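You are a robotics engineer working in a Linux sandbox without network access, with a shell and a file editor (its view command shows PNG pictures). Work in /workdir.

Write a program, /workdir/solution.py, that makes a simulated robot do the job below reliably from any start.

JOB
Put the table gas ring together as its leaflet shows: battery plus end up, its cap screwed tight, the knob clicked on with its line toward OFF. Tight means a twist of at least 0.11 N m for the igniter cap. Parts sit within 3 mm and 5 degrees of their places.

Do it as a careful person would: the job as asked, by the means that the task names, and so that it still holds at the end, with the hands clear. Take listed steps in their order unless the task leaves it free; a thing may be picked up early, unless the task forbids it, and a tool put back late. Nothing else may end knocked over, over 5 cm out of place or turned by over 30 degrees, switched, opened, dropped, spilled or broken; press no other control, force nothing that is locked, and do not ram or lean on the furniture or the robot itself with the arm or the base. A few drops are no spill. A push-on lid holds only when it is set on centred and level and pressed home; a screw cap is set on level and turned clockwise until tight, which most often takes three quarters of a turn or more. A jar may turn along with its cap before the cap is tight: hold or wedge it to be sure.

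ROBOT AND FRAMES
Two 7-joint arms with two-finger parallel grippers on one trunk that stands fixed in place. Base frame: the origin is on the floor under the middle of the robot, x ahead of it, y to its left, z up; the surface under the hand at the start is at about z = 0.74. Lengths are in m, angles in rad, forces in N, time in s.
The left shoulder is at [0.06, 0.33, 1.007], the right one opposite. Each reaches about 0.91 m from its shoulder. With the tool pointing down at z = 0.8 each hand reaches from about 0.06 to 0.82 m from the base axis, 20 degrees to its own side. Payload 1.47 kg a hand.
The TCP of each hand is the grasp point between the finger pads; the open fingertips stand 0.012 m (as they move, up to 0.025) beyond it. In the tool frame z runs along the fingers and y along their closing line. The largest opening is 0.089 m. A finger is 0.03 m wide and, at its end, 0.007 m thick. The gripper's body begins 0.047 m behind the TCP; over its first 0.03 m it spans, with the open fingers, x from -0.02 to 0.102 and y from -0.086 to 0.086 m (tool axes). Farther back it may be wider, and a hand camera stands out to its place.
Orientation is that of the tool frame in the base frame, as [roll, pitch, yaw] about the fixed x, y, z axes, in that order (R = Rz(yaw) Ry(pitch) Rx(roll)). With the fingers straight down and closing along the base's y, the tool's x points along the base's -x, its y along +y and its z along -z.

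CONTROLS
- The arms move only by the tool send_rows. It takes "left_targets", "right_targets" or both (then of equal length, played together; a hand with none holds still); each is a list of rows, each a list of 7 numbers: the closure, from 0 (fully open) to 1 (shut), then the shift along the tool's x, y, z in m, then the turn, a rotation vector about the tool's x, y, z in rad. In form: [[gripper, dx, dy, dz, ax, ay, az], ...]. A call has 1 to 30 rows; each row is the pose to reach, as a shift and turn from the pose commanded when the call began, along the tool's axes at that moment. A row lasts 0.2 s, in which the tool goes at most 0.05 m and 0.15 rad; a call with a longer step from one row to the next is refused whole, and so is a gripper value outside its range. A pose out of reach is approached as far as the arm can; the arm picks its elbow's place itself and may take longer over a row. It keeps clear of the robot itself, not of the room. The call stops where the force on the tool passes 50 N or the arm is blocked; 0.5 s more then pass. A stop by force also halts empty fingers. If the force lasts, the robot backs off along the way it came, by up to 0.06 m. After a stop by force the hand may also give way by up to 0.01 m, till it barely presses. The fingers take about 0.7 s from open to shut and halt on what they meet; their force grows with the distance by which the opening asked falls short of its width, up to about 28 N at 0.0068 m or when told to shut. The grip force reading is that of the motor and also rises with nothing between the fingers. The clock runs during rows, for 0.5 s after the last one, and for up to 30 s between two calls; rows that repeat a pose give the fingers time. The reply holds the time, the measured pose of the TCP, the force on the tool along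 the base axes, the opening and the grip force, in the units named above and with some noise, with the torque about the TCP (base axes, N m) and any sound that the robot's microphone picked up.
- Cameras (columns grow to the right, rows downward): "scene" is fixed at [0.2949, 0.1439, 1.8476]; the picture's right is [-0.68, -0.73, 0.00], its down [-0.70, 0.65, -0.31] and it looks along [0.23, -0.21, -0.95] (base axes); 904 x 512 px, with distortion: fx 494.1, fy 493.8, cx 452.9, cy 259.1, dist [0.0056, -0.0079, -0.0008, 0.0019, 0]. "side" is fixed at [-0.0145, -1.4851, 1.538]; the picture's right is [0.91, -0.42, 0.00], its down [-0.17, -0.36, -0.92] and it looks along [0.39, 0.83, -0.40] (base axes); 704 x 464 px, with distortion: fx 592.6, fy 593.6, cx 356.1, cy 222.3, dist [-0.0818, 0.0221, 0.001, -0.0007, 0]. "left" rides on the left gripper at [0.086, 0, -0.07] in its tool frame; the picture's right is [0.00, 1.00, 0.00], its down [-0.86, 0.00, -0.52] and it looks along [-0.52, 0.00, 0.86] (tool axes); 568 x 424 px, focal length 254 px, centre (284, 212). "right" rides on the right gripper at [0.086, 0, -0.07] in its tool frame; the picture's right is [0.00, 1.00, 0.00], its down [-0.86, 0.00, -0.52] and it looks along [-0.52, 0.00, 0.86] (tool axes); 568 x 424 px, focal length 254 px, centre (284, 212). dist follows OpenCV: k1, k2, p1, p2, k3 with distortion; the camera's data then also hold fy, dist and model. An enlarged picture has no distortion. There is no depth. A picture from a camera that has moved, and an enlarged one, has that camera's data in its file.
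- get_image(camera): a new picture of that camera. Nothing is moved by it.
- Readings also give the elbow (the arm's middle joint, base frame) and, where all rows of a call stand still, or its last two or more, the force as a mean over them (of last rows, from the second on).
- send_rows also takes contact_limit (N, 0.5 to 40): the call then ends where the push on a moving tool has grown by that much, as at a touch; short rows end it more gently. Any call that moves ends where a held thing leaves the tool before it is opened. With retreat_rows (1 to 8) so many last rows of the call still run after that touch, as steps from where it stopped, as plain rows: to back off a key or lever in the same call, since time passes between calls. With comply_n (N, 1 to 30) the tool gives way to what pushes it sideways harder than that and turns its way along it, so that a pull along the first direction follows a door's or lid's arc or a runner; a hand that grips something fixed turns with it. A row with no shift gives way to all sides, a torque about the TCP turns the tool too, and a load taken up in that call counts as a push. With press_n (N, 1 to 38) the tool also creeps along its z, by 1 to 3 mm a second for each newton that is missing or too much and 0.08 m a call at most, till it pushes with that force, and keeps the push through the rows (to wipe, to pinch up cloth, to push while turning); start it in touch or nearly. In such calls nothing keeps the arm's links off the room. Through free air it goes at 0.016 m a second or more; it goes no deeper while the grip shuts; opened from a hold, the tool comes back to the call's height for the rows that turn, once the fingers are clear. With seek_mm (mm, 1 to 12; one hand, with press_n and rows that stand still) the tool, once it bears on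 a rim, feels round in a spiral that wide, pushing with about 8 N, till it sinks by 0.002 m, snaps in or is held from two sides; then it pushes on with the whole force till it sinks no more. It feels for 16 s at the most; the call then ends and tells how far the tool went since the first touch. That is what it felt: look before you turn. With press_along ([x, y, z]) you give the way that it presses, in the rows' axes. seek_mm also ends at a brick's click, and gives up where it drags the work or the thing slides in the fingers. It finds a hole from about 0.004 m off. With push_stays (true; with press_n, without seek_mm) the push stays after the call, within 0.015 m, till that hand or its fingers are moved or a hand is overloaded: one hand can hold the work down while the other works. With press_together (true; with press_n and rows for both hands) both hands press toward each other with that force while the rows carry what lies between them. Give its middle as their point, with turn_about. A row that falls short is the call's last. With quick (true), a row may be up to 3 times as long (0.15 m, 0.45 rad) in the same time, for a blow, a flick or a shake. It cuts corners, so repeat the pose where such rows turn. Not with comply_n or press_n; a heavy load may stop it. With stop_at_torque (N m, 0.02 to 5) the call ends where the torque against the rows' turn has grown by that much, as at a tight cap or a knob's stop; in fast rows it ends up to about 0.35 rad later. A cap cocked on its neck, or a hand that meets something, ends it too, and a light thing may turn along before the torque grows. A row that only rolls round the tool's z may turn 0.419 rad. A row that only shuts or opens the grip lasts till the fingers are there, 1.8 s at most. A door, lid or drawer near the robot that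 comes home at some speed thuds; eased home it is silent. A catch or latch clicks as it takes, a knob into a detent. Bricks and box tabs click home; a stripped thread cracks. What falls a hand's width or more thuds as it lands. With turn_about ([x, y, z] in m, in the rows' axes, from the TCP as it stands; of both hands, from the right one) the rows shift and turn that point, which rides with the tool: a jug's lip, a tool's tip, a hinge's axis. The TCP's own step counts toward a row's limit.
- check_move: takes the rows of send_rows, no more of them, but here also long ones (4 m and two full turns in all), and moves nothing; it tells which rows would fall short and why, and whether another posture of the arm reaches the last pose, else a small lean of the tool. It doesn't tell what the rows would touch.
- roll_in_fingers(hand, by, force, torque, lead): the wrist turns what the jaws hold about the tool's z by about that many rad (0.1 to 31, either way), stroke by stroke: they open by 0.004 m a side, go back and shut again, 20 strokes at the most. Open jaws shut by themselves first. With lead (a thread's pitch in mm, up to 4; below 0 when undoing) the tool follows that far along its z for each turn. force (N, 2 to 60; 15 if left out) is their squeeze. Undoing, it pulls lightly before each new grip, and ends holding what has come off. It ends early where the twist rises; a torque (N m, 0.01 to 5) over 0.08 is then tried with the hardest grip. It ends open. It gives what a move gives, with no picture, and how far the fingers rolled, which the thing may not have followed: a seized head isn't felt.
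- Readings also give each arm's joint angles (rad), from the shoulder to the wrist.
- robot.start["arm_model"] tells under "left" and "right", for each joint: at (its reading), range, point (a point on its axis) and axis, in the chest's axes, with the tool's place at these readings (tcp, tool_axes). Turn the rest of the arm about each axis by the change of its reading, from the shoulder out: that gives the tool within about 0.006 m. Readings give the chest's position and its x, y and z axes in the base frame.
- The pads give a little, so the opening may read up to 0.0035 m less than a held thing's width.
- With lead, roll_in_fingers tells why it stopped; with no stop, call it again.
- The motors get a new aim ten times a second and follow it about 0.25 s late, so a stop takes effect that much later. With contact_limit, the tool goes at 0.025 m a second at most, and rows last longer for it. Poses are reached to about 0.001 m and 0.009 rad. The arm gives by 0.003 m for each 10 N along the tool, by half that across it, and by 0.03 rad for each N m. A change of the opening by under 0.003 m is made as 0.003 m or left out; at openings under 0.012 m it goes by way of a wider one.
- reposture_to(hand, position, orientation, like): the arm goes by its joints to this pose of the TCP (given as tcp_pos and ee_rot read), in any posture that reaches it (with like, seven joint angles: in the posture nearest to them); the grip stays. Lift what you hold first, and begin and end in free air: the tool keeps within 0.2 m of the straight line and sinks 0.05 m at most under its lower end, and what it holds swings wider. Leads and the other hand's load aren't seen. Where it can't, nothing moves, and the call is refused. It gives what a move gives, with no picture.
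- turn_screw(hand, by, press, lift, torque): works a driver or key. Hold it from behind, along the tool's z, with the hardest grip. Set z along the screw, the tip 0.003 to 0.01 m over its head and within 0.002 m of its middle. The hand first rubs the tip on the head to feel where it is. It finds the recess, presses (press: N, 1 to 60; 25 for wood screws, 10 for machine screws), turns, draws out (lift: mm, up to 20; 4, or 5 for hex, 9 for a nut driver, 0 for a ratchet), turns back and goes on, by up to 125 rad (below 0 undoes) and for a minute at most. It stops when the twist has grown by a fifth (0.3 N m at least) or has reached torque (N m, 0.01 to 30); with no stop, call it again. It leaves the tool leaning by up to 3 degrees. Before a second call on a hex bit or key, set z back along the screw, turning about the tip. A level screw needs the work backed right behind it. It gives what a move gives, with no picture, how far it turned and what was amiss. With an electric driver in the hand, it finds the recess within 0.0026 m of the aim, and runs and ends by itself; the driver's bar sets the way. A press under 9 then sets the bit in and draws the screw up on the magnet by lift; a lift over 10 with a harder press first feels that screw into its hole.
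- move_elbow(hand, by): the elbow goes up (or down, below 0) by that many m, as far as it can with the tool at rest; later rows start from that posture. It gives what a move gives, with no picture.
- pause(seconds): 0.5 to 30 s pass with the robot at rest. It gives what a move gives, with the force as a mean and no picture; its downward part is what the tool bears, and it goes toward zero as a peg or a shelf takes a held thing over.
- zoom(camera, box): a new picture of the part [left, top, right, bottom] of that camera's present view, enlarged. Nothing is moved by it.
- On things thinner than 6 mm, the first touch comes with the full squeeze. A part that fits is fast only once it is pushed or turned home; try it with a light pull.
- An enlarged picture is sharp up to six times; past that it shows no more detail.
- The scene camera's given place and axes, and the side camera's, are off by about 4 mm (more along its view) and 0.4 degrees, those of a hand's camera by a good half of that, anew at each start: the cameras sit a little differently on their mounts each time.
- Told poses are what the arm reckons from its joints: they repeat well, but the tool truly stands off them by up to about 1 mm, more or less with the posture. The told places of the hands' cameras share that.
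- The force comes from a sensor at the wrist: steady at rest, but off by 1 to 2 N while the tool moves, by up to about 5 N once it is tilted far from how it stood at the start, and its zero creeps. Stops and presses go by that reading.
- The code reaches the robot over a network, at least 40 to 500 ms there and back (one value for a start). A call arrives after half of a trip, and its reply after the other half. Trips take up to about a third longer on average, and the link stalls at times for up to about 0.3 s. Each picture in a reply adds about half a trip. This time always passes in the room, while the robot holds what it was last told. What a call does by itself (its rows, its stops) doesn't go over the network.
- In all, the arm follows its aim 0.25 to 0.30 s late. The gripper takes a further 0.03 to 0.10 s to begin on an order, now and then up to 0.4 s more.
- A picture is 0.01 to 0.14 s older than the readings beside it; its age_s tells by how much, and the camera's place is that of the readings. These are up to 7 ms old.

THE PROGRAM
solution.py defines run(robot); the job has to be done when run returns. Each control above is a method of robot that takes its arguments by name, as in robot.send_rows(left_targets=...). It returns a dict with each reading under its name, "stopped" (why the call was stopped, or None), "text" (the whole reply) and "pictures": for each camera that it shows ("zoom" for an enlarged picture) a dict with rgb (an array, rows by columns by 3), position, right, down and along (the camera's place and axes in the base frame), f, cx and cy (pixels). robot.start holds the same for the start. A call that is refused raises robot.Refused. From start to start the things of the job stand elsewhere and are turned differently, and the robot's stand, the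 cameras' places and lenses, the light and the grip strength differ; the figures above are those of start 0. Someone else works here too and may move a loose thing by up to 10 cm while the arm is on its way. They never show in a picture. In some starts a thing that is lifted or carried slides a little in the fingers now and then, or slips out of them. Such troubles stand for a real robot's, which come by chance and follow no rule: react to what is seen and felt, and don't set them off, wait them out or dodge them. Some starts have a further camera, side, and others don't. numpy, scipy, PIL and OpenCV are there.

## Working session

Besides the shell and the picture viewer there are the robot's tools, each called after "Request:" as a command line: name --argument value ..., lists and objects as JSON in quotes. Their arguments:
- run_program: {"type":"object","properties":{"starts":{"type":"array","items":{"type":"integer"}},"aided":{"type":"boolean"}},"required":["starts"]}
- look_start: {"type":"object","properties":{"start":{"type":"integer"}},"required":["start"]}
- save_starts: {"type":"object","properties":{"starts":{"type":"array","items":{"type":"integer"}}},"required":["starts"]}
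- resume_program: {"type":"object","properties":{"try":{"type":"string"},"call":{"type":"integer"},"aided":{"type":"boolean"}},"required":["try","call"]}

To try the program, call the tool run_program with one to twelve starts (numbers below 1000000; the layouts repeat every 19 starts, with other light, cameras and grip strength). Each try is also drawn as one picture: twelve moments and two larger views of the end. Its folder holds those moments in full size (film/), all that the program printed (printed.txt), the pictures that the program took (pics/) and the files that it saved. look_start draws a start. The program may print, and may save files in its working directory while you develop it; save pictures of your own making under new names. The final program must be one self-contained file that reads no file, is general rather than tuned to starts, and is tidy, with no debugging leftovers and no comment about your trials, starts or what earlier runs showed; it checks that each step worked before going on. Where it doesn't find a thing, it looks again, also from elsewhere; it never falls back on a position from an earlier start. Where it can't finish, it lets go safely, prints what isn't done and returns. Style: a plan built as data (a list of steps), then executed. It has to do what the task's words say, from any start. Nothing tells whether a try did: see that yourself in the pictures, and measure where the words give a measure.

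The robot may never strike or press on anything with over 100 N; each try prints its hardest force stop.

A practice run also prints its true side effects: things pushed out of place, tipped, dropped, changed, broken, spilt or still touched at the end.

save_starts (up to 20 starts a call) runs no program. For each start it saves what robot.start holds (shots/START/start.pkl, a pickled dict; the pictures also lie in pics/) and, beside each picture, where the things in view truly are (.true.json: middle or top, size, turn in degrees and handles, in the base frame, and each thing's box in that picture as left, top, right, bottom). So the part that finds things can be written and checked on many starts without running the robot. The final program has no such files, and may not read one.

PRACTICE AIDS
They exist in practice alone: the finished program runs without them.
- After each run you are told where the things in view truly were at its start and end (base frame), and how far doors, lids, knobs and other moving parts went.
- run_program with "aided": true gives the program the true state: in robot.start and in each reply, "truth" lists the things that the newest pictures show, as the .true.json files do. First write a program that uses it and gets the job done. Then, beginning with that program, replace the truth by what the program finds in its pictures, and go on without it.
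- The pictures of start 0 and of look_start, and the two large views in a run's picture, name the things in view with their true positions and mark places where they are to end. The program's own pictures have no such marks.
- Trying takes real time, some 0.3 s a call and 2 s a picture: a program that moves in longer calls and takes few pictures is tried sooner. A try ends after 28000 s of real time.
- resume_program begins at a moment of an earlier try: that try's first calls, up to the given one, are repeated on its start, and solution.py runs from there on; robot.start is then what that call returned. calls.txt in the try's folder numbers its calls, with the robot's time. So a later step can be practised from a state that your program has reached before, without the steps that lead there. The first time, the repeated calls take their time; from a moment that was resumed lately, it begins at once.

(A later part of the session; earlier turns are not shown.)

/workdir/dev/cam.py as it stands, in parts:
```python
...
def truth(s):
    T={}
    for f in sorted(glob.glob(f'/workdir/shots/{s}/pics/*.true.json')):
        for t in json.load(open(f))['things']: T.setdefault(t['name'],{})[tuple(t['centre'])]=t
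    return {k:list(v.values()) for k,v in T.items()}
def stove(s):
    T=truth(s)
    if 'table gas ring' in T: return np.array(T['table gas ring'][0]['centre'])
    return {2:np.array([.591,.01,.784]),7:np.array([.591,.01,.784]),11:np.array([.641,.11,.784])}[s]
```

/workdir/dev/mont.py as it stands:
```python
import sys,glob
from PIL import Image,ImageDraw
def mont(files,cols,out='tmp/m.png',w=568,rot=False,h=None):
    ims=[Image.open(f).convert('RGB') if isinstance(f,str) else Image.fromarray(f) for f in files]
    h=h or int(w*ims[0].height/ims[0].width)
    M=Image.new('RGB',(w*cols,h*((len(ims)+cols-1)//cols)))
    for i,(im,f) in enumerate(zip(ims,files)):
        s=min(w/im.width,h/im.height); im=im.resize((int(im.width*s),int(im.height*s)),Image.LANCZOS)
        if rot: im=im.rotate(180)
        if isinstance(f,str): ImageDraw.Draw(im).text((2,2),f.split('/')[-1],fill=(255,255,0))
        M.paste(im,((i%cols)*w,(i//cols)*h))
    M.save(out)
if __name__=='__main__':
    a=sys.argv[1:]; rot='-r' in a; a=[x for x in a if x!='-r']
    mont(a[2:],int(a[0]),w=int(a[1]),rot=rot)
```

```bash
cd /workdir; ls; ls dev runs; cat dev/10_geom.py
```

```text
dev
pics
runs
shots
solution.py
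start0
tmp
dev:
10_geom.py
15_parts.py
30_chain.py
cam.py
e1.py
e2.py
e3.py
e4.py
e5.py
fitdev.py
kin0.py
lib0.py
mont.py

runs:
002_start0
003_start0
004_start0
005_start5
006_start5
007_start8
"""Puts a table gas ring together with two arms, guided by the hand cameras."""
from collections import namedtuple

import cv2
import numpy as np
from scipy.spatial.transform import Rotation

MM = 0.001
X_AXIS, Y_AXIS, UP = np.eye(3)


# ---------------------------------------------------------------- poses

def unit(v):
    return v / np.maximum(np.linalg.norm(v, axis=-1, keepdims=True), 1e-12)


def turn(vector):
    """The rotation matrix of a rotation vector."""
    return cv2.Rodrigues(np.asarray(vector, float))[0]


def turn_vector(matrix):
    return Rotation.from_matrix(matrix).as_rotvec()


def pose(position=(0, 0, 0), axes=None):
    result = np.eye(4)
    result[:3, 3] = position
    if axes is not None:
        result[:3, :3] = axes
    return result


def inverse(at):
    return pose(-at[:3, :3].T @ at[:3, 3], at[:3, :3].T)


def carry(at, points):
    return np.asarray(points) @ at[:3, :3].T + at[:3, 3]


def shifted(at, by):
    return pose(at[:3, 3] + by, at[:3, :3])


def twisted(at, twist):
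    """The pose shifted by twist[:3] and turned about its own origin by twist[3:], in outer axes."""
    return pose(at[:3, 3] + twist[:3], turn(twist[3:]) @ at[:3, :3])


def twist_between(a, b):
    return np.r_[b[:3, 3] - a[:3, 3], turn_vector(b[:3, :3] @ a[:3, :3].T)]


def heading(vector):
    return float(np.arctan2(vector[1], vector[0]))


def wrap(angle):
    return (angle + np.pi) % (2 * np.pi) - np.pi


# ---------------------------------------------------------------- shapes

ANY, BLACK, STEEL, BRASS, BLUE, WHITE, RED, WOOD = range(8)
Solid = namedtuple("Solid", "points faces paint")


def lathe(profile, paint, at=(0, 0), sides=40):
    """A solid of revolution; the profile (radius, height in mm) runs anticlockwise."""
    angle = np.arange(sides) * 2 * np.pi / sides
    points = [(at[0] + r * np.cos(a), at[1] + r * np.sin(a), z) for r, z in profile for a in angle]
    paints = np.broadcast_to(paint, len(profile))
    faces, painted = [], []
    for i in range(len(profile)):
        j = (i + 1) % len(profile)
        for k in range(sides):
            a, b, c, d = i * sides + k, i * sides + (k + 1) % sides, j * sides + (k + 1) % sides, j * sides + k
            faces += [(a, b, c), (a, c, d)]
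            painted += [paints[i]] * 2
    return Solid(np.array(points) * MM, np.array(faces), np.array(painted))


def loft(lower, upper, paint):
    """A solid between two convex outlines (mm), anticlockwise as seen from the upper one."""
    n = len(lower)
    faces = [(0, k + 1, k) for k in range(1, n - 1)] + [(n, n + k, n + k + 1) for k in range(1, n - 1)]
    for k in range(n):
        faces += [(k, (k + 1) % n, n + (k + 1) % n), (k, n + (k + 1) % n, n + k)]
    return Solid(np.vstack([lower, upper]) * MM, np.array(faces), np.full(len(faces), paint))


def box(x, y, z, paint):
    corners = [(x[0], y[0]), (x[1], y[0]), (x[1], y[1]), (x[0], y[1])]
    return loft([(a, b, z[0]) for a, b in corners], [(a, b, z[1]) for a, b in corners], paint)


def plate(outline, thickness, paint):
    """A convex outline in the x-z plane (mm, anticlockwise with z up), thickened along y."""
    half = thickness / 2
    return loft([(x, half, z) for x, z in outline], [(x, -half, z) for x, z in outline], paint)


def placed(solid, at):
    return solid._replace(points=carry(at, solid.points))


class Shape:
    """A triangle mesh that knows its edges."""

    def __init__(self, *solids):
        starts = np.cumsum([0] + [len(s.points) for s in solids])
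        points = np.vstack([s.points for s in solids])
        faces = np.vstack([s.faces + start for s, start in zip(solids, starts)])
        paint = np.concatenate([s.paint for s in solids])
        corners = points[faces]
        normal = np.cross(corners[:, 1] - corners[:, 0], corners[:, 2] - corners[:, 0])
        area = np.linalg.norm(normal, axis=1) / 2
        keep = area > 1e-12
        self.points, self.faces, self.paint = points, faces[keep], paint[keep]
        self.normal, self.area, self.corners = unit(normal[keep]), area[keep], corners[keep]
        owners = {}
        for index, face in enumerate(self.faces):
            for k in range(3):
                owners.setdefault(tuple(sorted((face[k], face[k - 1]))), []).append(index)
        table = np.array([(*ends, *pair) for ends, pair in owners.items() if len(pair) == 2])
        bend = np.sum(self.normal[table[:, 2]] * self.normal[table[:, 3]], axis=1)
        two_paints = self.paint[table[:, 2]] != self.paint[table[:, 3]]
        keep = (bend < 0.9999) | two_paints
        self.edges, self.sides = table[keep, :2], table[keep, 2:]
        self.crease = ((bend < 0.85) | two_paints)[keep]
        self.middle = (points.min(axis=0) + points.max(axis=0)) / 2
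        self.radius = np.linalg.norm(points - self.middle, axis=1).max()

    def scatter(self, count):
        """Points spread evenly over the surface, with the face of each."""
        k = np.arange(count)
        face = np.searchsorted(np.cumsum(self.area), (k + 0.5) / count * self.area.sum())
        a, b = (k * 0.7548777) % 1, (k * 0.5698403) % 1
        a, b = np.where(a + b > 1, 1 - a, a), np.where(a + b > 1, 1 - b, b)
        c = self.corners[face]
        return c[:, 0] + a[:, None] * (c[:, 1] - c[:, 0]) + b[:, None] * (c[:, 2] - c[:, 0]), face
```

```bash
cd /workdir; cat dev/15_parts.py dev/30_chain.py; cat dev/lib0.py
```

```text
# ---------------------------------------------------------------- the kit (sizes in mm)

PLATE_Z, SOCKET_TOP, SOCKET_RING = 55, 73, 101
TUBE_AT, SHAFT_AT = (52, -134), (-52, -134)
SOCKETS = [pose(axes=turn(UP * np.radians(a))) @ pose((SOCKET_RING * MM, 0, PLATE_Z * MM)) for a in (45, 135, 225, 315)]


def socket(at, length, width, height, paint):
    """Four chamfered walls round a pot support's foot."""
    walls = [(7.35, length / 2, width), (4.35, width / 2, 14.7)] * 2
    return [placed(plate([(i, 0), (o, 0), (o, height), (i + 1.5, height), (i, height - 1.5)], span, paint),
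                   at @ pose(axes=turn(UP * k * np.pi / 2))) for k, (i, o, span) in enumerate(walls)]


STOVE = Shape(
    box((-96, 96), (-161, 101), (54, PLATE_Z), STEEL),
    lathe([(0, 55), (23.5, 55), (23.5, 56.5), (22, 58), (0, 58)], STEEL),
    lathe([(0, 58), (9.9, 58), (9.9, 74), (8, 77), (0, 77)], BRASS, sides=24),
    lathe([(7.6, 55), (11.45, 55), (11.45, 86), (10.1, 88), (9.3, 88), (7.6, 85.5)], BLACK, TUBE_AT, 24),
    lathe([(0, 55), (8, 55), (8, 56.2), (0, 56.2)], BLACK, SHAFT_AT, 24),
    lathe([(0, 56.2), (4, 56.2), (4, 67.2), (3, 69), (0, 69)], BRASS, SHAFT_AT, 16),
    *[wall for at in SOCKETS for wall in socket(at, 22.6, 16.6, SOCKET_TOP - PLATE_Z, BLACK)])
BODY = Shape(lathe([(12, 0), (20.9, 0), (20.9, 19.6), (29, 19.6), (29, 29.8), (16.9, 29.8), (16.9, 34.8), (15.4, 36.8),
                    (0, 36.8), (0, 20), (10.5, 20), (10.5, 2)], STEEL))
FLAME_RING = Shape(lathe([(18.9, 0), (29, 0), (29, 15), (18.9, 15), (17.5, 13.5), (17.5, 1.5)], BRASS))
BURNER_CAP = Shape(lathe([(8.4, 0), (15.6, 0), (17, 1.6), (17, 6), (28.5, 6), (28.5, 13.5), (26.6, 15), (10, 15),
                          (8.4, 13.2)], BLACK))
CROWN = Shape(lathe([(0, 0), (7, 0), (7.9, 1), (7.9, 10.1), (13.4, 10.1), (13.4, 19), (10.3, 22), (0, 22)], BRASS,
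                    sides=32))
SUPPORT = Shape(plate([(-6, 0), (6, 0), (7, 1), (7, 72), (1, 80), (-7, 80), (-7, 1)], 8, BLACK),
                plate([(-7, 56.5), (-7, 80), (-59, 80), (-59.8, 78), (-59.8, 71.5)], 8, BLACK))
PAN = Shape(lathe([(24.3, 0), (77, 0), (80, 17), (76.8, 17), (73.9, 2.8), (54, 2.8), (54, 5.5), (52.2, 7.7), (51.1, 7.7),
                   (51.1, 2.8), (24.3, 2.8)], STEEL, sides=56))
SHIELD = Shape(lathe([(54.7, 0), (58, 0), (58, 40), (54.7, 40)], [ANY, ANY, STEEL, ANY], sides=56))
BATTERY = Shape(lathe([(0, 0), (7.1, 0), (7.1, 34.3), (7.1, 48.4), (2.8, 48.4), (2.8, 49.9), (0, 49.9)],
                      [STEEL, BLUE, BRASS, STEEL, STEEL, STEEL, STEEL], sides=24))
IGNITER_CAP = Shape(lathe([(12, 0), (15.2, 0), (15.2, 35.6), (12.9, 37.5), (8.5, 37.5), (8.5, 40.6), (0, 40.6), (0, 32),
                           (12, 32)], [BLACK] * 4 + [BRASS] * 2 + [BLACK] * 3, sides=32))
KNOB = Shape(lathe([(4.3, 0), (18.8, 0), (18.8, 13), (0, 13), (0, 12), (4.3, 12)], BLACK),
             loft([(-17.6, -6, 13), (17.6, -6, 13), (17.6, 6, 13), (-17.6, 6, 13)],
                  [(-17.4, -5.8, 26.8), (17.4, -5.8, 26.8), (17.4, 5.8, 26.8), (-17.4, 5.8, 26.8)], BLACK),
             box((3.1, 16.1), (-1.35, 1.35), (26.8, 27.6), WHITE))
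CELL_STAND = Shape(box((-22, 22), (-25, 25), (0, 4.6), WOOD), lathe([(8, 4.6), (14, 4.6), (14, 20), (8, 20)], WOOD))
SLOTS = [pose((23 * MM, y * MM, 9.5 * MM)) for y in (78, 26, -26, -78)]
BLOCK = Shape(box((-44.5, 44.5), (-105, 105), (0, 9.5), WOOD),
              *[wall for at in SLOTS for wall in socket(at, 22.6, 16.6, 18, WOOD)])


# ---------------------------------------------------------------- kinematics

def skews(v):
    result = np.zeros(v.shape + (3,))
    result[..., [2, 0, 1], [1, 2, 0]] = v
    result[..., [1, 2, 0], [2, 0, 1]] = -v
    return result


class Chain:
    """One arm's kinematics, for many postures at once."""

    # Balls that cover the links of the upright left arm: link, place from the shoulder, radius.
    BALLS = np.array([
        (2, 0.0, 0.0, 0.2, 0.06), (2, 0.053, -0.02, 0.293, 0.06), (3, 0.053, -0.09, 0.293, 0.055),
        (3, 0.0, -0.07, 0.36, 0.055), (3, -0.025, 0.0, 0.42, 0.05), (3, -0.025, 0.0, 0.47, 0.048),
        (4, -0.025, 0.04, 0.52, 0.036), (4, -0.025, 0.068, 0.57, 0.034), (4, -0.025, 0.066, 0.635, 0.044),
        (5, -0.025, 0.03, 0.635, 0.045), (5, -0.025, -0.015, 0.635, 0.047), (5, -0.101, 0.0, 0.625, 0.047),
        (5, -0.101, 0.0, 0.68, 0.045), (5, -0.101, 0.0, 0.73, 0.043)])

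    def __init__(self, model, chest):
        self.limits = np.array(model["range"])
        self.pivots = carry(chest, model["point"])
        self.axes = unit(np.array(model["axis"])) @ chest[:3, :3].T
        self.tool = chest @ pose(model["tcp"], Rotation.from_matrix(np.transpose(model["tool_axes"])).as_matrix())
        tool, _, pivots, axes = self.forward(-np.array([model["at"]]))
        self.tool, self.pivots, self.axes = tool[0], pivots[0], axes[0]
        self.shoulder = self.pivots[0]
        self.side = np.sign(self.shoulder[1])
        self.ball_places = self.BALLS[:, 1:4] * (1, self.side, 1) + self.shoulder

    def forward(self, joints):
        """The tool's pose, the links' motions from upright, and the joints' pivots and axes."""
        cross = skews(self.axes)
        spin = (np.eye(3) + np.sin(joints)[..., None, None] * cross
                + (1 - np.cos(joints))[..., None, None] * (cross @ cross))
        links = np.zeros(joints.shape + (4, 4))
        links[..., :3, :3], links[..., 3, 3] = spin, 1
        links[..., :3, 3] = self.pivots - np.einsum("njab,jb->nja", spin, self.pivots)
        for j in range(1, 7):
            links[:, j] = links[:, j - 1] @ links[:, j]
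        pivots = np.einsum("njab,jb->nja", links[..., :3, :3], self.pivots) + links[..., :3, 3]
        return links[:, 6] @ self.tool, links, pivots, np.einsum("njab,jb->nja", links[..., :3, :3], self.axes)

    def balls(self, links):
        own = links[:, self.BALLS[:, 0].astype(int)]
        return np.einsum("njab,jb->nja", own[..., :3, :3], self.ball_places) + own[..., :3, 3]

    def solve(self, joints, targets, rounds, keep_elbow=False):
        """Goes from these postures to the targets by the least joint motion; tells which arrive."""
        joints = np.array(joints, float)
        for _ in range(rounds):
            tool, _, pivots, axes = self.forward(joints)
            error = np.c_[targets[:, :3, 3] - tool[:, :3, 3],
                          0.3 * turn_vector(targets[:, :3, :3] @ tool[:, :3, :3].transpose(0, 2, 1))]
            lever = np.concatenate([np.cross(axes, tool[:, None, :3, 3] - pivots), 0.3 * axes], axis=2)
            if keep_elbow:
                lever[:, 2] = 0
            weights = np.linalg.solve(lever.transpose(0, 2, 1) @ lever + 2e-5 * np.eye(6), error[..., None])
            step = (lever @ weights)[..., 0]
            joints += step / np.maximum(1, np.abs(step).max(axis=1, keepdims=True) / 0.5)
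        return joints, np.linalg.norm(error, axis=1) < 5e-4

    def postures(self, targets, elbow):
        """Elbow-up postures for the targets with the upper arm's twist given; tells which are valid."""
        wrist = targets[:, :3, 3] - 0.24 * targets[:, :3, 2] - self.shoulder
        bearing = np.arctan2(wrist[:, 1], wrist[:, 0]) * self.axes[0, 2]
        joints = np.tile([0, 0.1, elbow, 1.9, 0, 1.1, 0.0], (len(targets), 1))
        joints[:, 0] = bearing - elbow * 0.9
        rest = self.forward(joints)[0][:, :3, :3].transpose(0, 2, 1) @ targets[:, :3, :3]
        joints[:, 6] = np.arctan2(rest[:, 1, 0] - rest[:, 0, 1], rest[:, 0, 0] + rest[:, 1, 1]) * self.axes[6, 2]
        joints, arrived = self.solve(joints, targets, 16, keep_elbow=True)
        joints = wrap(joints)
        return joints, arrived & (self.slack(joints) > 0)

    def slack(self, joints):
        """How far the nearest joint is from its limit, or the elbow from being stretched."""
        room = np.minimum(joints - self.limits[:, 0], self.limits[:, 1] - joints).min(axis=1)
        return np.minimum(room, joints[:, 3] - 0.4)
import numpy as np, time, pickle
from scipy.spatial.transform import Rotation as Rot
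CAM_P=np.array([0.086,0,-0.07])
def down(yaw=0.,pitch=0.,roll=0.):
    # yaw 0: camera toward the robot. pitch>0: fingers lean away from the camera side (forward)
    return Rot.from_euler('z',yaw).as_matrix()@np.diag([-1.,1,-1])@Rot.from_euler('y',-pitch).as_matrix()@Rot.from_euler('x',roll).as_matrix()
class Bot:
    def __init__(s,robot):
        s.r=robot; s.last=robot.start; s.g={'left':0.,'right':0.}; s.truth={}; s.upd(robot.start)
    def upd(s,r):
        if 'left_tcp_pos' in r or 'right_tcp_pos' in r: s.last={**s.last,**r}
        for t in r.get('truth') or []: s.truth.setdefault(t['name'],{})[tuple(t['centre'])]=t
        return r
    def pose(s,h):
        return np.array(s.last[h+'_tcp_pos']),Rot.from_euler('xyz',s.last[h+'_ee_rot']).as_matrix()
    def rows(s,h,p,R,step=.04,astep=.14,g=None):
        p0,R0=s.pose(h)
        if R is None:R=R0
        d=R0.T@(np.array(p)-p0); a=Rot.from_matrix(R0.T@R).as_rotvec()
        n=int(max(1,np.ceil(np.linalg.norm(d)/step),np.ceil(np.linalg.norm(a)/astep)))
        if g is not None:s.g[h]=g
        return [[float(s.g[h]),*map(float,d*k/n),*map(float,a*k/n)] for k in range(1,n+1)]
    def move(s,h,p,R=None,step=.04,astep=.14,g=None,**kw):
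        while True:
            rows=s.rows(h,p,R,step,astep,g)
            r=s.upd(s.r.send_rows(**{h+'_targets':rows[:30]},**kw))
            if r['stopped']: print('STOP',r['stopped'])
            if len(rows)<=30 or r['stopped']: return r
    def grip(s,h,g,n=1):
        s.g[h]=g
        return s.upd(s.r.send_rows(**{h+'_targets':[[g,0,0,0,0,0,0]]*n}))
    def proj(s,h,X):
        p,R=s.pose(h); x=R.T@(np.array(X)-p)-CAM_P
        z=x@[-.5171,0,.856]
        return np.array([284+253.5*x[1]/z,212+253.5*(x@[-.856,0,-.5171])/z]),z
    def zoom(s,h,X,size):
        uv,z=s.proj(h,X); w=max(253.5*size/z/2,568/12); hh=w*424/568
        uv=np.clip(uv,[w,hh],[568-w,424-hh])
        return s.upd(s.r.zoom(camera=h,box=[float(uv[0]-w),float(uv[1]-hh),float(uv[0]+w),float(uv[1]+hh)]))
    def view(s,h,X,dist,yaw=0,pitch=0):
        R=down(yaw,pitch); al=R@np.array([-.5171,0,.856])
        return s.move(h,np.array(X)-al*dist-R@CAM_P,R)
    def T(s,name,i=0):
        return list(s.truth[name].values())[i]
    def st(s,h):
        L=s.last
        return f"t={L['time']} p={L[h+'_tcp_pos']} r={L[h+'_ee_rot']} F={L[h+'_wrist_force']} T={L[h+'_wrist_torque']} gap={L[h+'_finger_gap']} gf={L[h+'_gripper_force']} q={L[h+'_joint angles']}"
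```

View /workdir/start0/pics/000_scene.png

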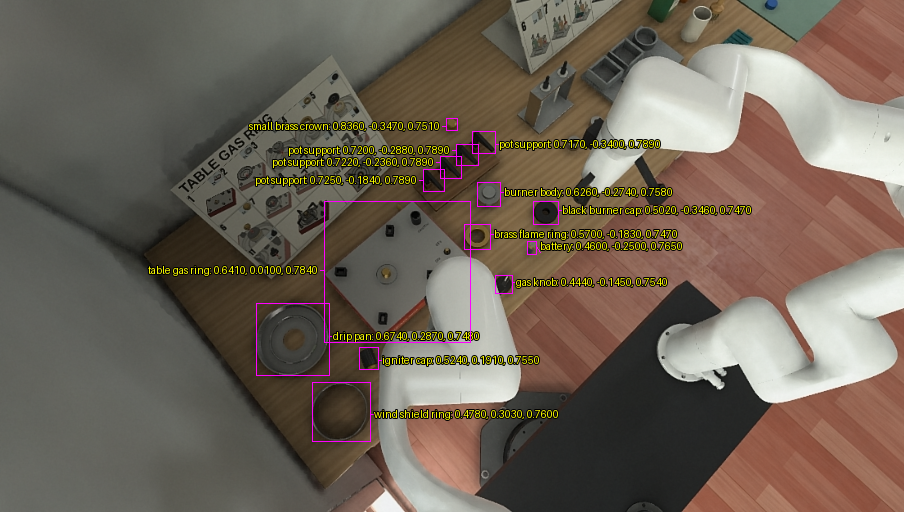

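```bash
cd /workdir; cat dev/cam.py; cat dev/fitdev.py | head -120; python3 - <<'E'
import sys; sys.path.insert(0,'dev')
from cam import *
import cv2, numpy as np
tiles=[]
for s in range(19):
    T=truth(s)
    im=np.full((330,500,3),255,np.uint8)
    def P(x,y): return (int((0.62-y)*400),int((1.0-x)*400))
    print(s,end=' ')
    for t in (T if isinstance(T,list) else T.values()):
        n=t['name'];c=t['centre'];sz=t['size']
        col={'drip pan':(150,150,150),'wind shield ring':(200,100,0),'battery':(255,0,0),'igniter cap':(0,0,255),'gas knob':(0,150,0),'brass flame ring':(0,180,220),'small brass crown':(0,180,220)}.get(n,(0,0,0))
        if n in('table gas ring',):
            cv2.rectangle(im,P(c[0]-.111,c[1]-.135),P(c[0]+.089,c[1]+.135),(0,0,200),1)
        elif n in ('gas ring leaflet','wooden drying block'): cv2.putText(im,n[:8],P(c[0],c[1]),0,.3,(100,100,100))
        else:
            cv2.circle(im,P(c[0],c[1]),int(min(sz[:2])*200)+1,col,1)
    for sh in (.33,-.33):
        cv2.circle(im,P(.06,sh),int(.725*400),(220,220,220),1)
    cv2.putText(im,str(s),(5,15),0,.5,(0,0,0))
    tiles.append(im)
tiles.append(np.full_like(im,255))
cv2.imwrite('tmp/lay.png',np.vstack([np.hstack(tiles[i*4:i*4+4]) for i in range(5)]))
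E
```

```text
import numpy as np,cv2,pickle,json,glob
def project(c,X):
    X=np.asarray(X,float); d=X-np.array(c['position'])
    z=d@np.array(c['along']); x=d@np.array(c['right'])/z; y=d@np.array(c['down'])/z
    if c.get('dist') is not None:
        k1,k2,p1,p2,k3=c['dist']; r2=x*x+y*y; k=1+k1*r2+k2*r2**2+k3*r2**3
        x,y=x*k+2*p1*x*y+p2*(r2+2*x*x),y*k+p1*(r2+2*y*y)+2*p2*x*y
    return np.stack([c['f']*x+c['cx'],c.get('fy',c['f'])*y+c['cy']],-1)
def rect(c,x0,x1,y0,y1,res,z=.74):
    xs=np.arange(x1,x0,-res); ys=np.arange(y1,y0,-res)
    X=np.stack([*np.meshgrid(xs,ys,indexing='ij'),np.full((len(xs),len(ys)),z)],-1)
    uv=project(c,X).astype(np.float32)-.5
    return cv2.remap(np.ascontiguousarray(c['rgb']),uv[...,0],uv[...,1],cv2.INTER_LINEAR)
def truth(s):
    T={}
    for f in sorted(glob.glob(f'/workdir/shots/{s}/pics/*.true.json')):
        for t in json.load(open(f))['things']: T.setdefault(t['name'],{})[tuple(t['centre'])]=t
    return {k:list(v.values()) for k,v in T.items()}
def stove(s):
    T=truth(s)
    if 'table gas ring' in T: return np.array(T['table gas ring'][0]['centre'])
    return {2:np.array([.591,.01,.784]),7:np.array([.591,.01,.784]),11:np.array([.641,.11,.784])}[s]
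# dev-only: parametric fitting of shapes to pictures
import sys; sys.path.insert(0,'/workdir/dev')
exec(open('/workdir/dev/10_geom.py').read())
import pickle
from mont import mont
np.set_printoptions(precision=3,suppress=True,linewidth=170)
def camT(p): return pose(p['position'],Rotation.from_matrix(np.array([p['right'],p['down'],p['along']]).T).as_matrix())
def prj(p,X): return p['f']*X[:,:2]/X[:,2:]+[p['cx']-.5,p['cy']-.5]
def hidden(tri,P,tol=.0004):
    n=np.cross(tri[:,1]-tri[:,0],tri[:,2]-tri[:,0]); tri=tri[np.sum(n*tri[:,0],1)<-1e-13]
    inv=np.linalg.inv(tri.transpose(0,2,1)).astype(np.float32)
    Q=(P*(1-tol/np.linalg.norm(P,axis=1,keepdims=True))).astype(np.float32)
    a,b,c=Q@inv[:,0].T,Q@inv[:,1].T,Q@inv[:,2].T
    return ((a>=0)&(b>=0)&(c>=0)&(a+b+c>1)).any(1)
def samples(sh,T,p,sp=5):
    V=carry(T,sh.points); front=np.sum((sh.normal@T[:3,:3].T)*V[sh.faces[:,0]],1)<0
    fr=front[sh.sides]; sil=fr[:,0]!=fr[:,1]; use=(sil|(sh.crease&fr.all(1)))&(V[sh.edges][:,:,2]>.02).all(1)
    e=sh.edges[use]; sil=sil[use]; ln=np.linalg.norm(prj(p,V[e[:,0]])-prj(p,V[e[:,1]]),axis=1); c=np.cumsum(ln)
    s=np.arange(sp/2,c[-1],sp); i=np.searchsorted(c,s); t=1-(c[i]-s)/ln[i]; e=e[i]; sil=sil[i]
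    P=V[e[:,0]]*(1-t[:,None])+V[e[:,1]]*t[:,None]; uv=prj(p,P); H,W=p['rgb'].shape[:2]
    ok=(uv>3).all(1)&(uv<[W-4,H-4]).all(1); e,t,P,sil=e[ok],t[ok],P[ok],sil[ok]
    ok=~hidden(V[sh.faces],P); e,t,P,sil=e[ok],t[ok],P[ok],sil[ok]
    d=unit(prj(p,V[e[:,1]])-prj(p,V[e[:,0]]))
    return e,t,prj(p,P),np.c_[-d[:,1],d[:,0]],sil
def profile(p,uv,n,L):
    if 'im' not in p: p['im']=cv2.GaussianBlur(np.log(p['rgb'].astype(np.float32)+20),(0,0),.8)
    k=np.arange(-L-1,L+2); tg=np.c_[n[:,1],-n[:,0]]; acc=0
    for o in(-2,0,2):
        g=(uv[:,None]+n[:,None]*k[None,:,None]+o*tg[:,None]).astype(np.float32)
        acc=acc+cv2.remap(p['im'],g[...,0],g[...,1],cv2.INTER_LINEAR,borderMode=cv2.BORDER_REPLICATE)/3
    return np.linalg.norm(acc[:,2:]-acc[:,:-2],axis=2)/2
def fit(build,par,prior,pics,sched=(12,12,8,8,5,5,3,3,2,2),verbose=True):
    """build(par)->(shape, [object pose in camera for each pic])"""
    keys=list(prior); p0=dict(par); par=dict(par)
    for sig in sched:
        sh,Ts=build(par); alt=[build({**par,k:par[k]+.01}) for k in keys]; A=[];B=[];W=[]
        for j,(p,T) in enumerate(zip(pics,Ts)):
            e,t,uv,n,sil=samples(sh,T,p)
            if not len(e): continue
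            L=int(2*sig+2); g=profile(p,uv,n,L); k=np.arange(-L,L+1)
            pk=(g>=np.roll(g,1,1))&(g>=np.roll(g,-1,1)); pk[:,[0,-1]]=0
            sc=pk*g/(g+.08)*np.exp(-k**2/(2*sig**2)); i=sc.argmax(1).clip(1,2*L-1); r=np.arange(len(i))
            a,b,c=g[r,i-1],g[r,i],g[r,i+1]; d=k[i]+np.clip((a-c)/(2*(a-2*b+c)-1e-9),-.5,.5)
            w=sc[r,i]*(b>.012)*np.where(sil,1,.6)/(1+(d/(sig*.6))**2)
            J=np.array([np.sum((prj(p,carry(T2[j],s2.points[e[:,0]]*(1-t[:,None])+s2.points[e[:,1]]*t[:,None]))-uv)*n,1)/.01 for s2,T2 in alt]).T
            A.append(J);B.append(d);W.append(w)
        A=np.vstack(A);B=np.concatenate(B);W=np.concatenate(W)*.3
        Pm=np.array([1/prior[k]**2 for k in keys]); Hs=A.T@(A*W[:,None])+np.diag(Pm)
        dx=np.linalg.solve(Hs,A.T@(W*B)+Pm*np.array([p0[k]-par[k] for k in keys]))
        for k,v in zip(keys,dx): par[k]+=v
    sd=np.sqrt(np.diag(np.linalg.inv(Hs)))
    if verbose: print(' '.join(f'{k}={par[k]:.2f}({s:.2f})' for k,s in zip(keys,sd)),'rms',np.sqrt((W*B*B).sum()/W.sum()).round(2))
    return par
def overlay(build,par,pics,gain=1.):
    sh,Ts=build(par); out=[]
    for p,T in zip(pics,Ts):
        im=(255*(p['rgb']/255.)**(1/gain)).astype(np.uint8); e,t,uv,n,sil=samples(sh,T,p,4)
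        for u,s in zip(uv,sil): cv2.circle(im,tuple(int(round(v*8)) for v in u),6,(0,255,0) if s else (255,0,255),-1,cv2.LINE_AA,3)
        out.append(im)
    return out
def P6(par,pre): return pose(np.array([par.get(pre+k,0) for k in 'xyz'])*MM,turn(np.radians([par.get(pre+'r'+k,0) for k in 'xyz'])))
0 Traceback (most recent call last):
  File "<stdin>", line 11, in <module>
TypeError: list indices must be integers or slices, not str
```

```bash
cd /workdir; python3 - <<'E'
import sys; sys.path.insert(0,'dev')
from cam import *
import cv2, numpy as np
tiles=[]
for s in range(19):
    T=truth(s)
    im=np.full((300,500,3),255,np.uint8)
    def P(x,y): return (int((0.62-y)*400),int((1.0-x)*400))
    c=stove(s)
    cv2.rectangle(im,P(c[0]-.111,c[1]-.135),P(c[0]+.089,c[1]+.135),(0,0,200),1)
    cv2.line(im,P(c[0]-.261,c[1]+.42),P(1,c[1]+.42),(0,0,0),2)
    for n,L in T.items():
      for t in L:
        c=t['centre'];sz=t['size']
        col={'drip pan':(150,150,150),'wind shield ring':(200,100,0),'battery':(255,0,0),'igniter cap':(0,0,255),'gas knob':(0,150,0),'brass flame ring':(0,180,220),'small brass crown':(0,180,220),'wooden cell stand':(50,100,150)}.get(n,(0,0,0))
        if n in('table gas ring',): pass
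        elif n in ('gas ring leaflet','wooden drying block'): cv2.putText(im,n[:8],P(c[0],c[1]),0,.3,(100,100,100))
        else:
            cv2.circle(im,P(c[0],c[1]),int(min(sz[:2])*200)+1,col,2)
    for sh in (.33,-.33):
        cv2.circle(im,P(.06,sh),int(.725*400),(220,220,220),1)
    cv2.putText(im,str(s),(5,15),0,.5,(0,0,0))
    tiles.append(im)
tiles.append(np.full_like(im,255))
cv2.imwrite('tmp/lay.png',np.vstack([np.hstack(tiles[i*4:i*4+4]) for i in range(5)]))
print(truth(0).keys())
print(json.dumps(truth(0)['pot support'][0]))
E
```

```text
dict_keys(['drip pan', 'burner body', 'brass flame ring', 'black burner cap', 'small brass crown', 'wind shield ring', 'pot support', 'battery', 'igniter cap', 'gas knob', 'wooden cell stand', 'pump head', 'table gas ring'])
{"name": "pot support", "centre": [0.725, -0.184, 0.789], "size": [0.067, 0.008, 0.08], "yaw": -3.0, "tilt": 3, "foot_top_z": [0.747, 0.831], "box": [390, 239, 413, 259]}
```

View /workdir/tmp/lay.png

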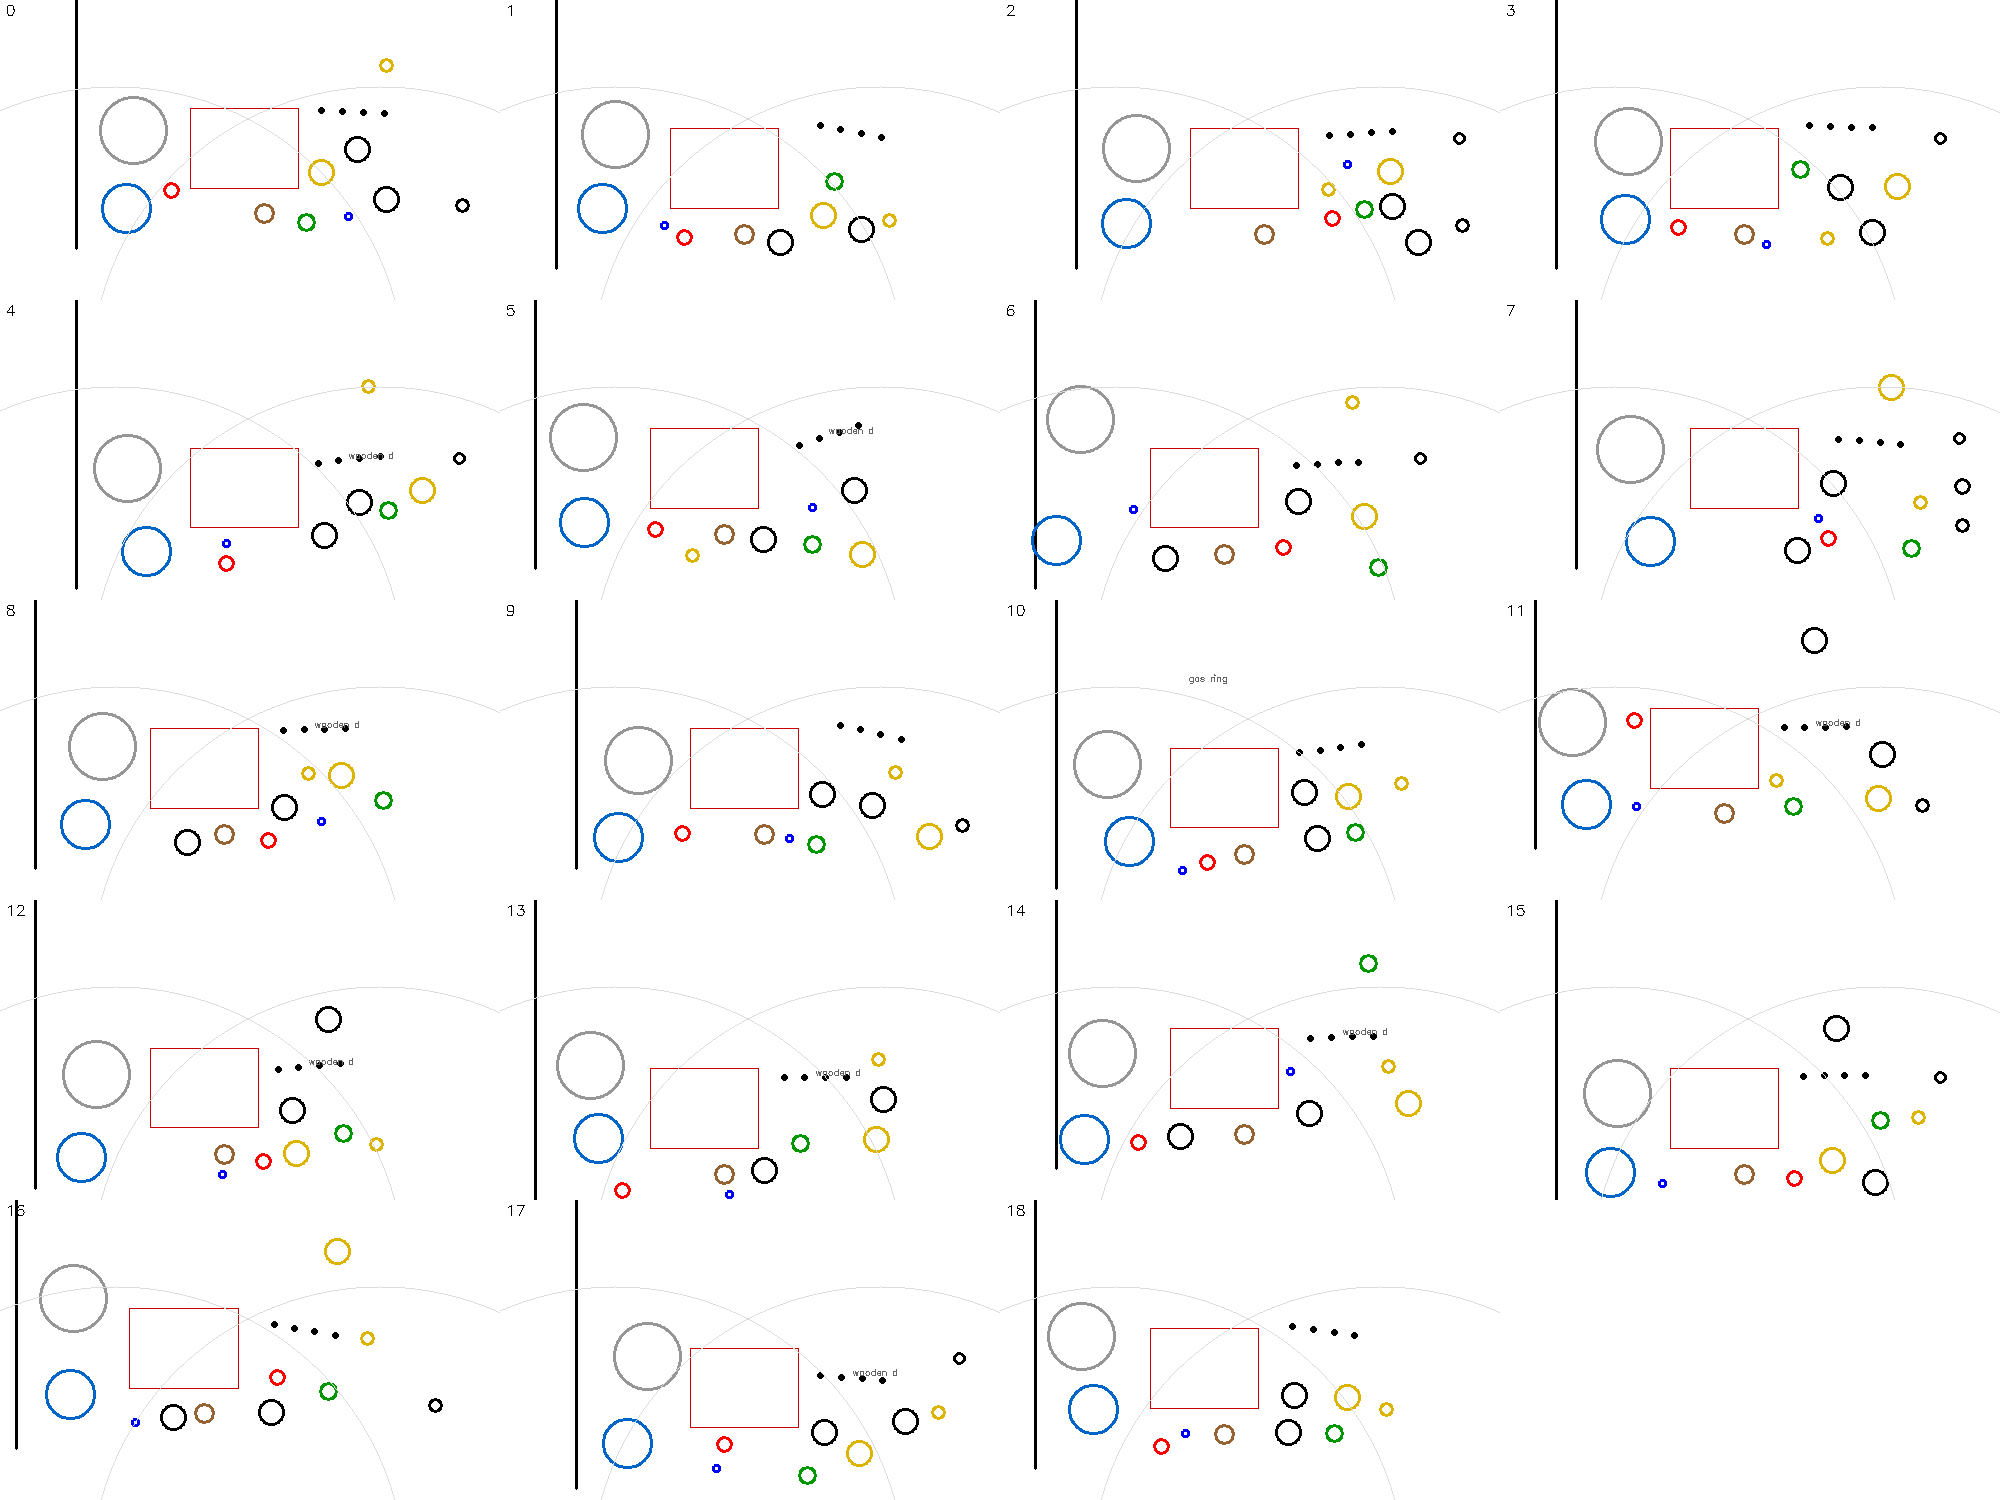

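```bash
cd /workdir; python3 dev/mont.py 4 500 $(for s in 0 1 2 3 6 7 9 11 13 14 16 18; do echo shots/$s/pics/000_right.png; done); ls shots/1/pics
```

```text
000_left.json
000_left.png
000_left.true.json
000_right.json
000_right.png
000_right.true.json
000_scene.json
000_scene.png
000_scene.true.json
000_side.json
000_side.png
000_side.true.json
```

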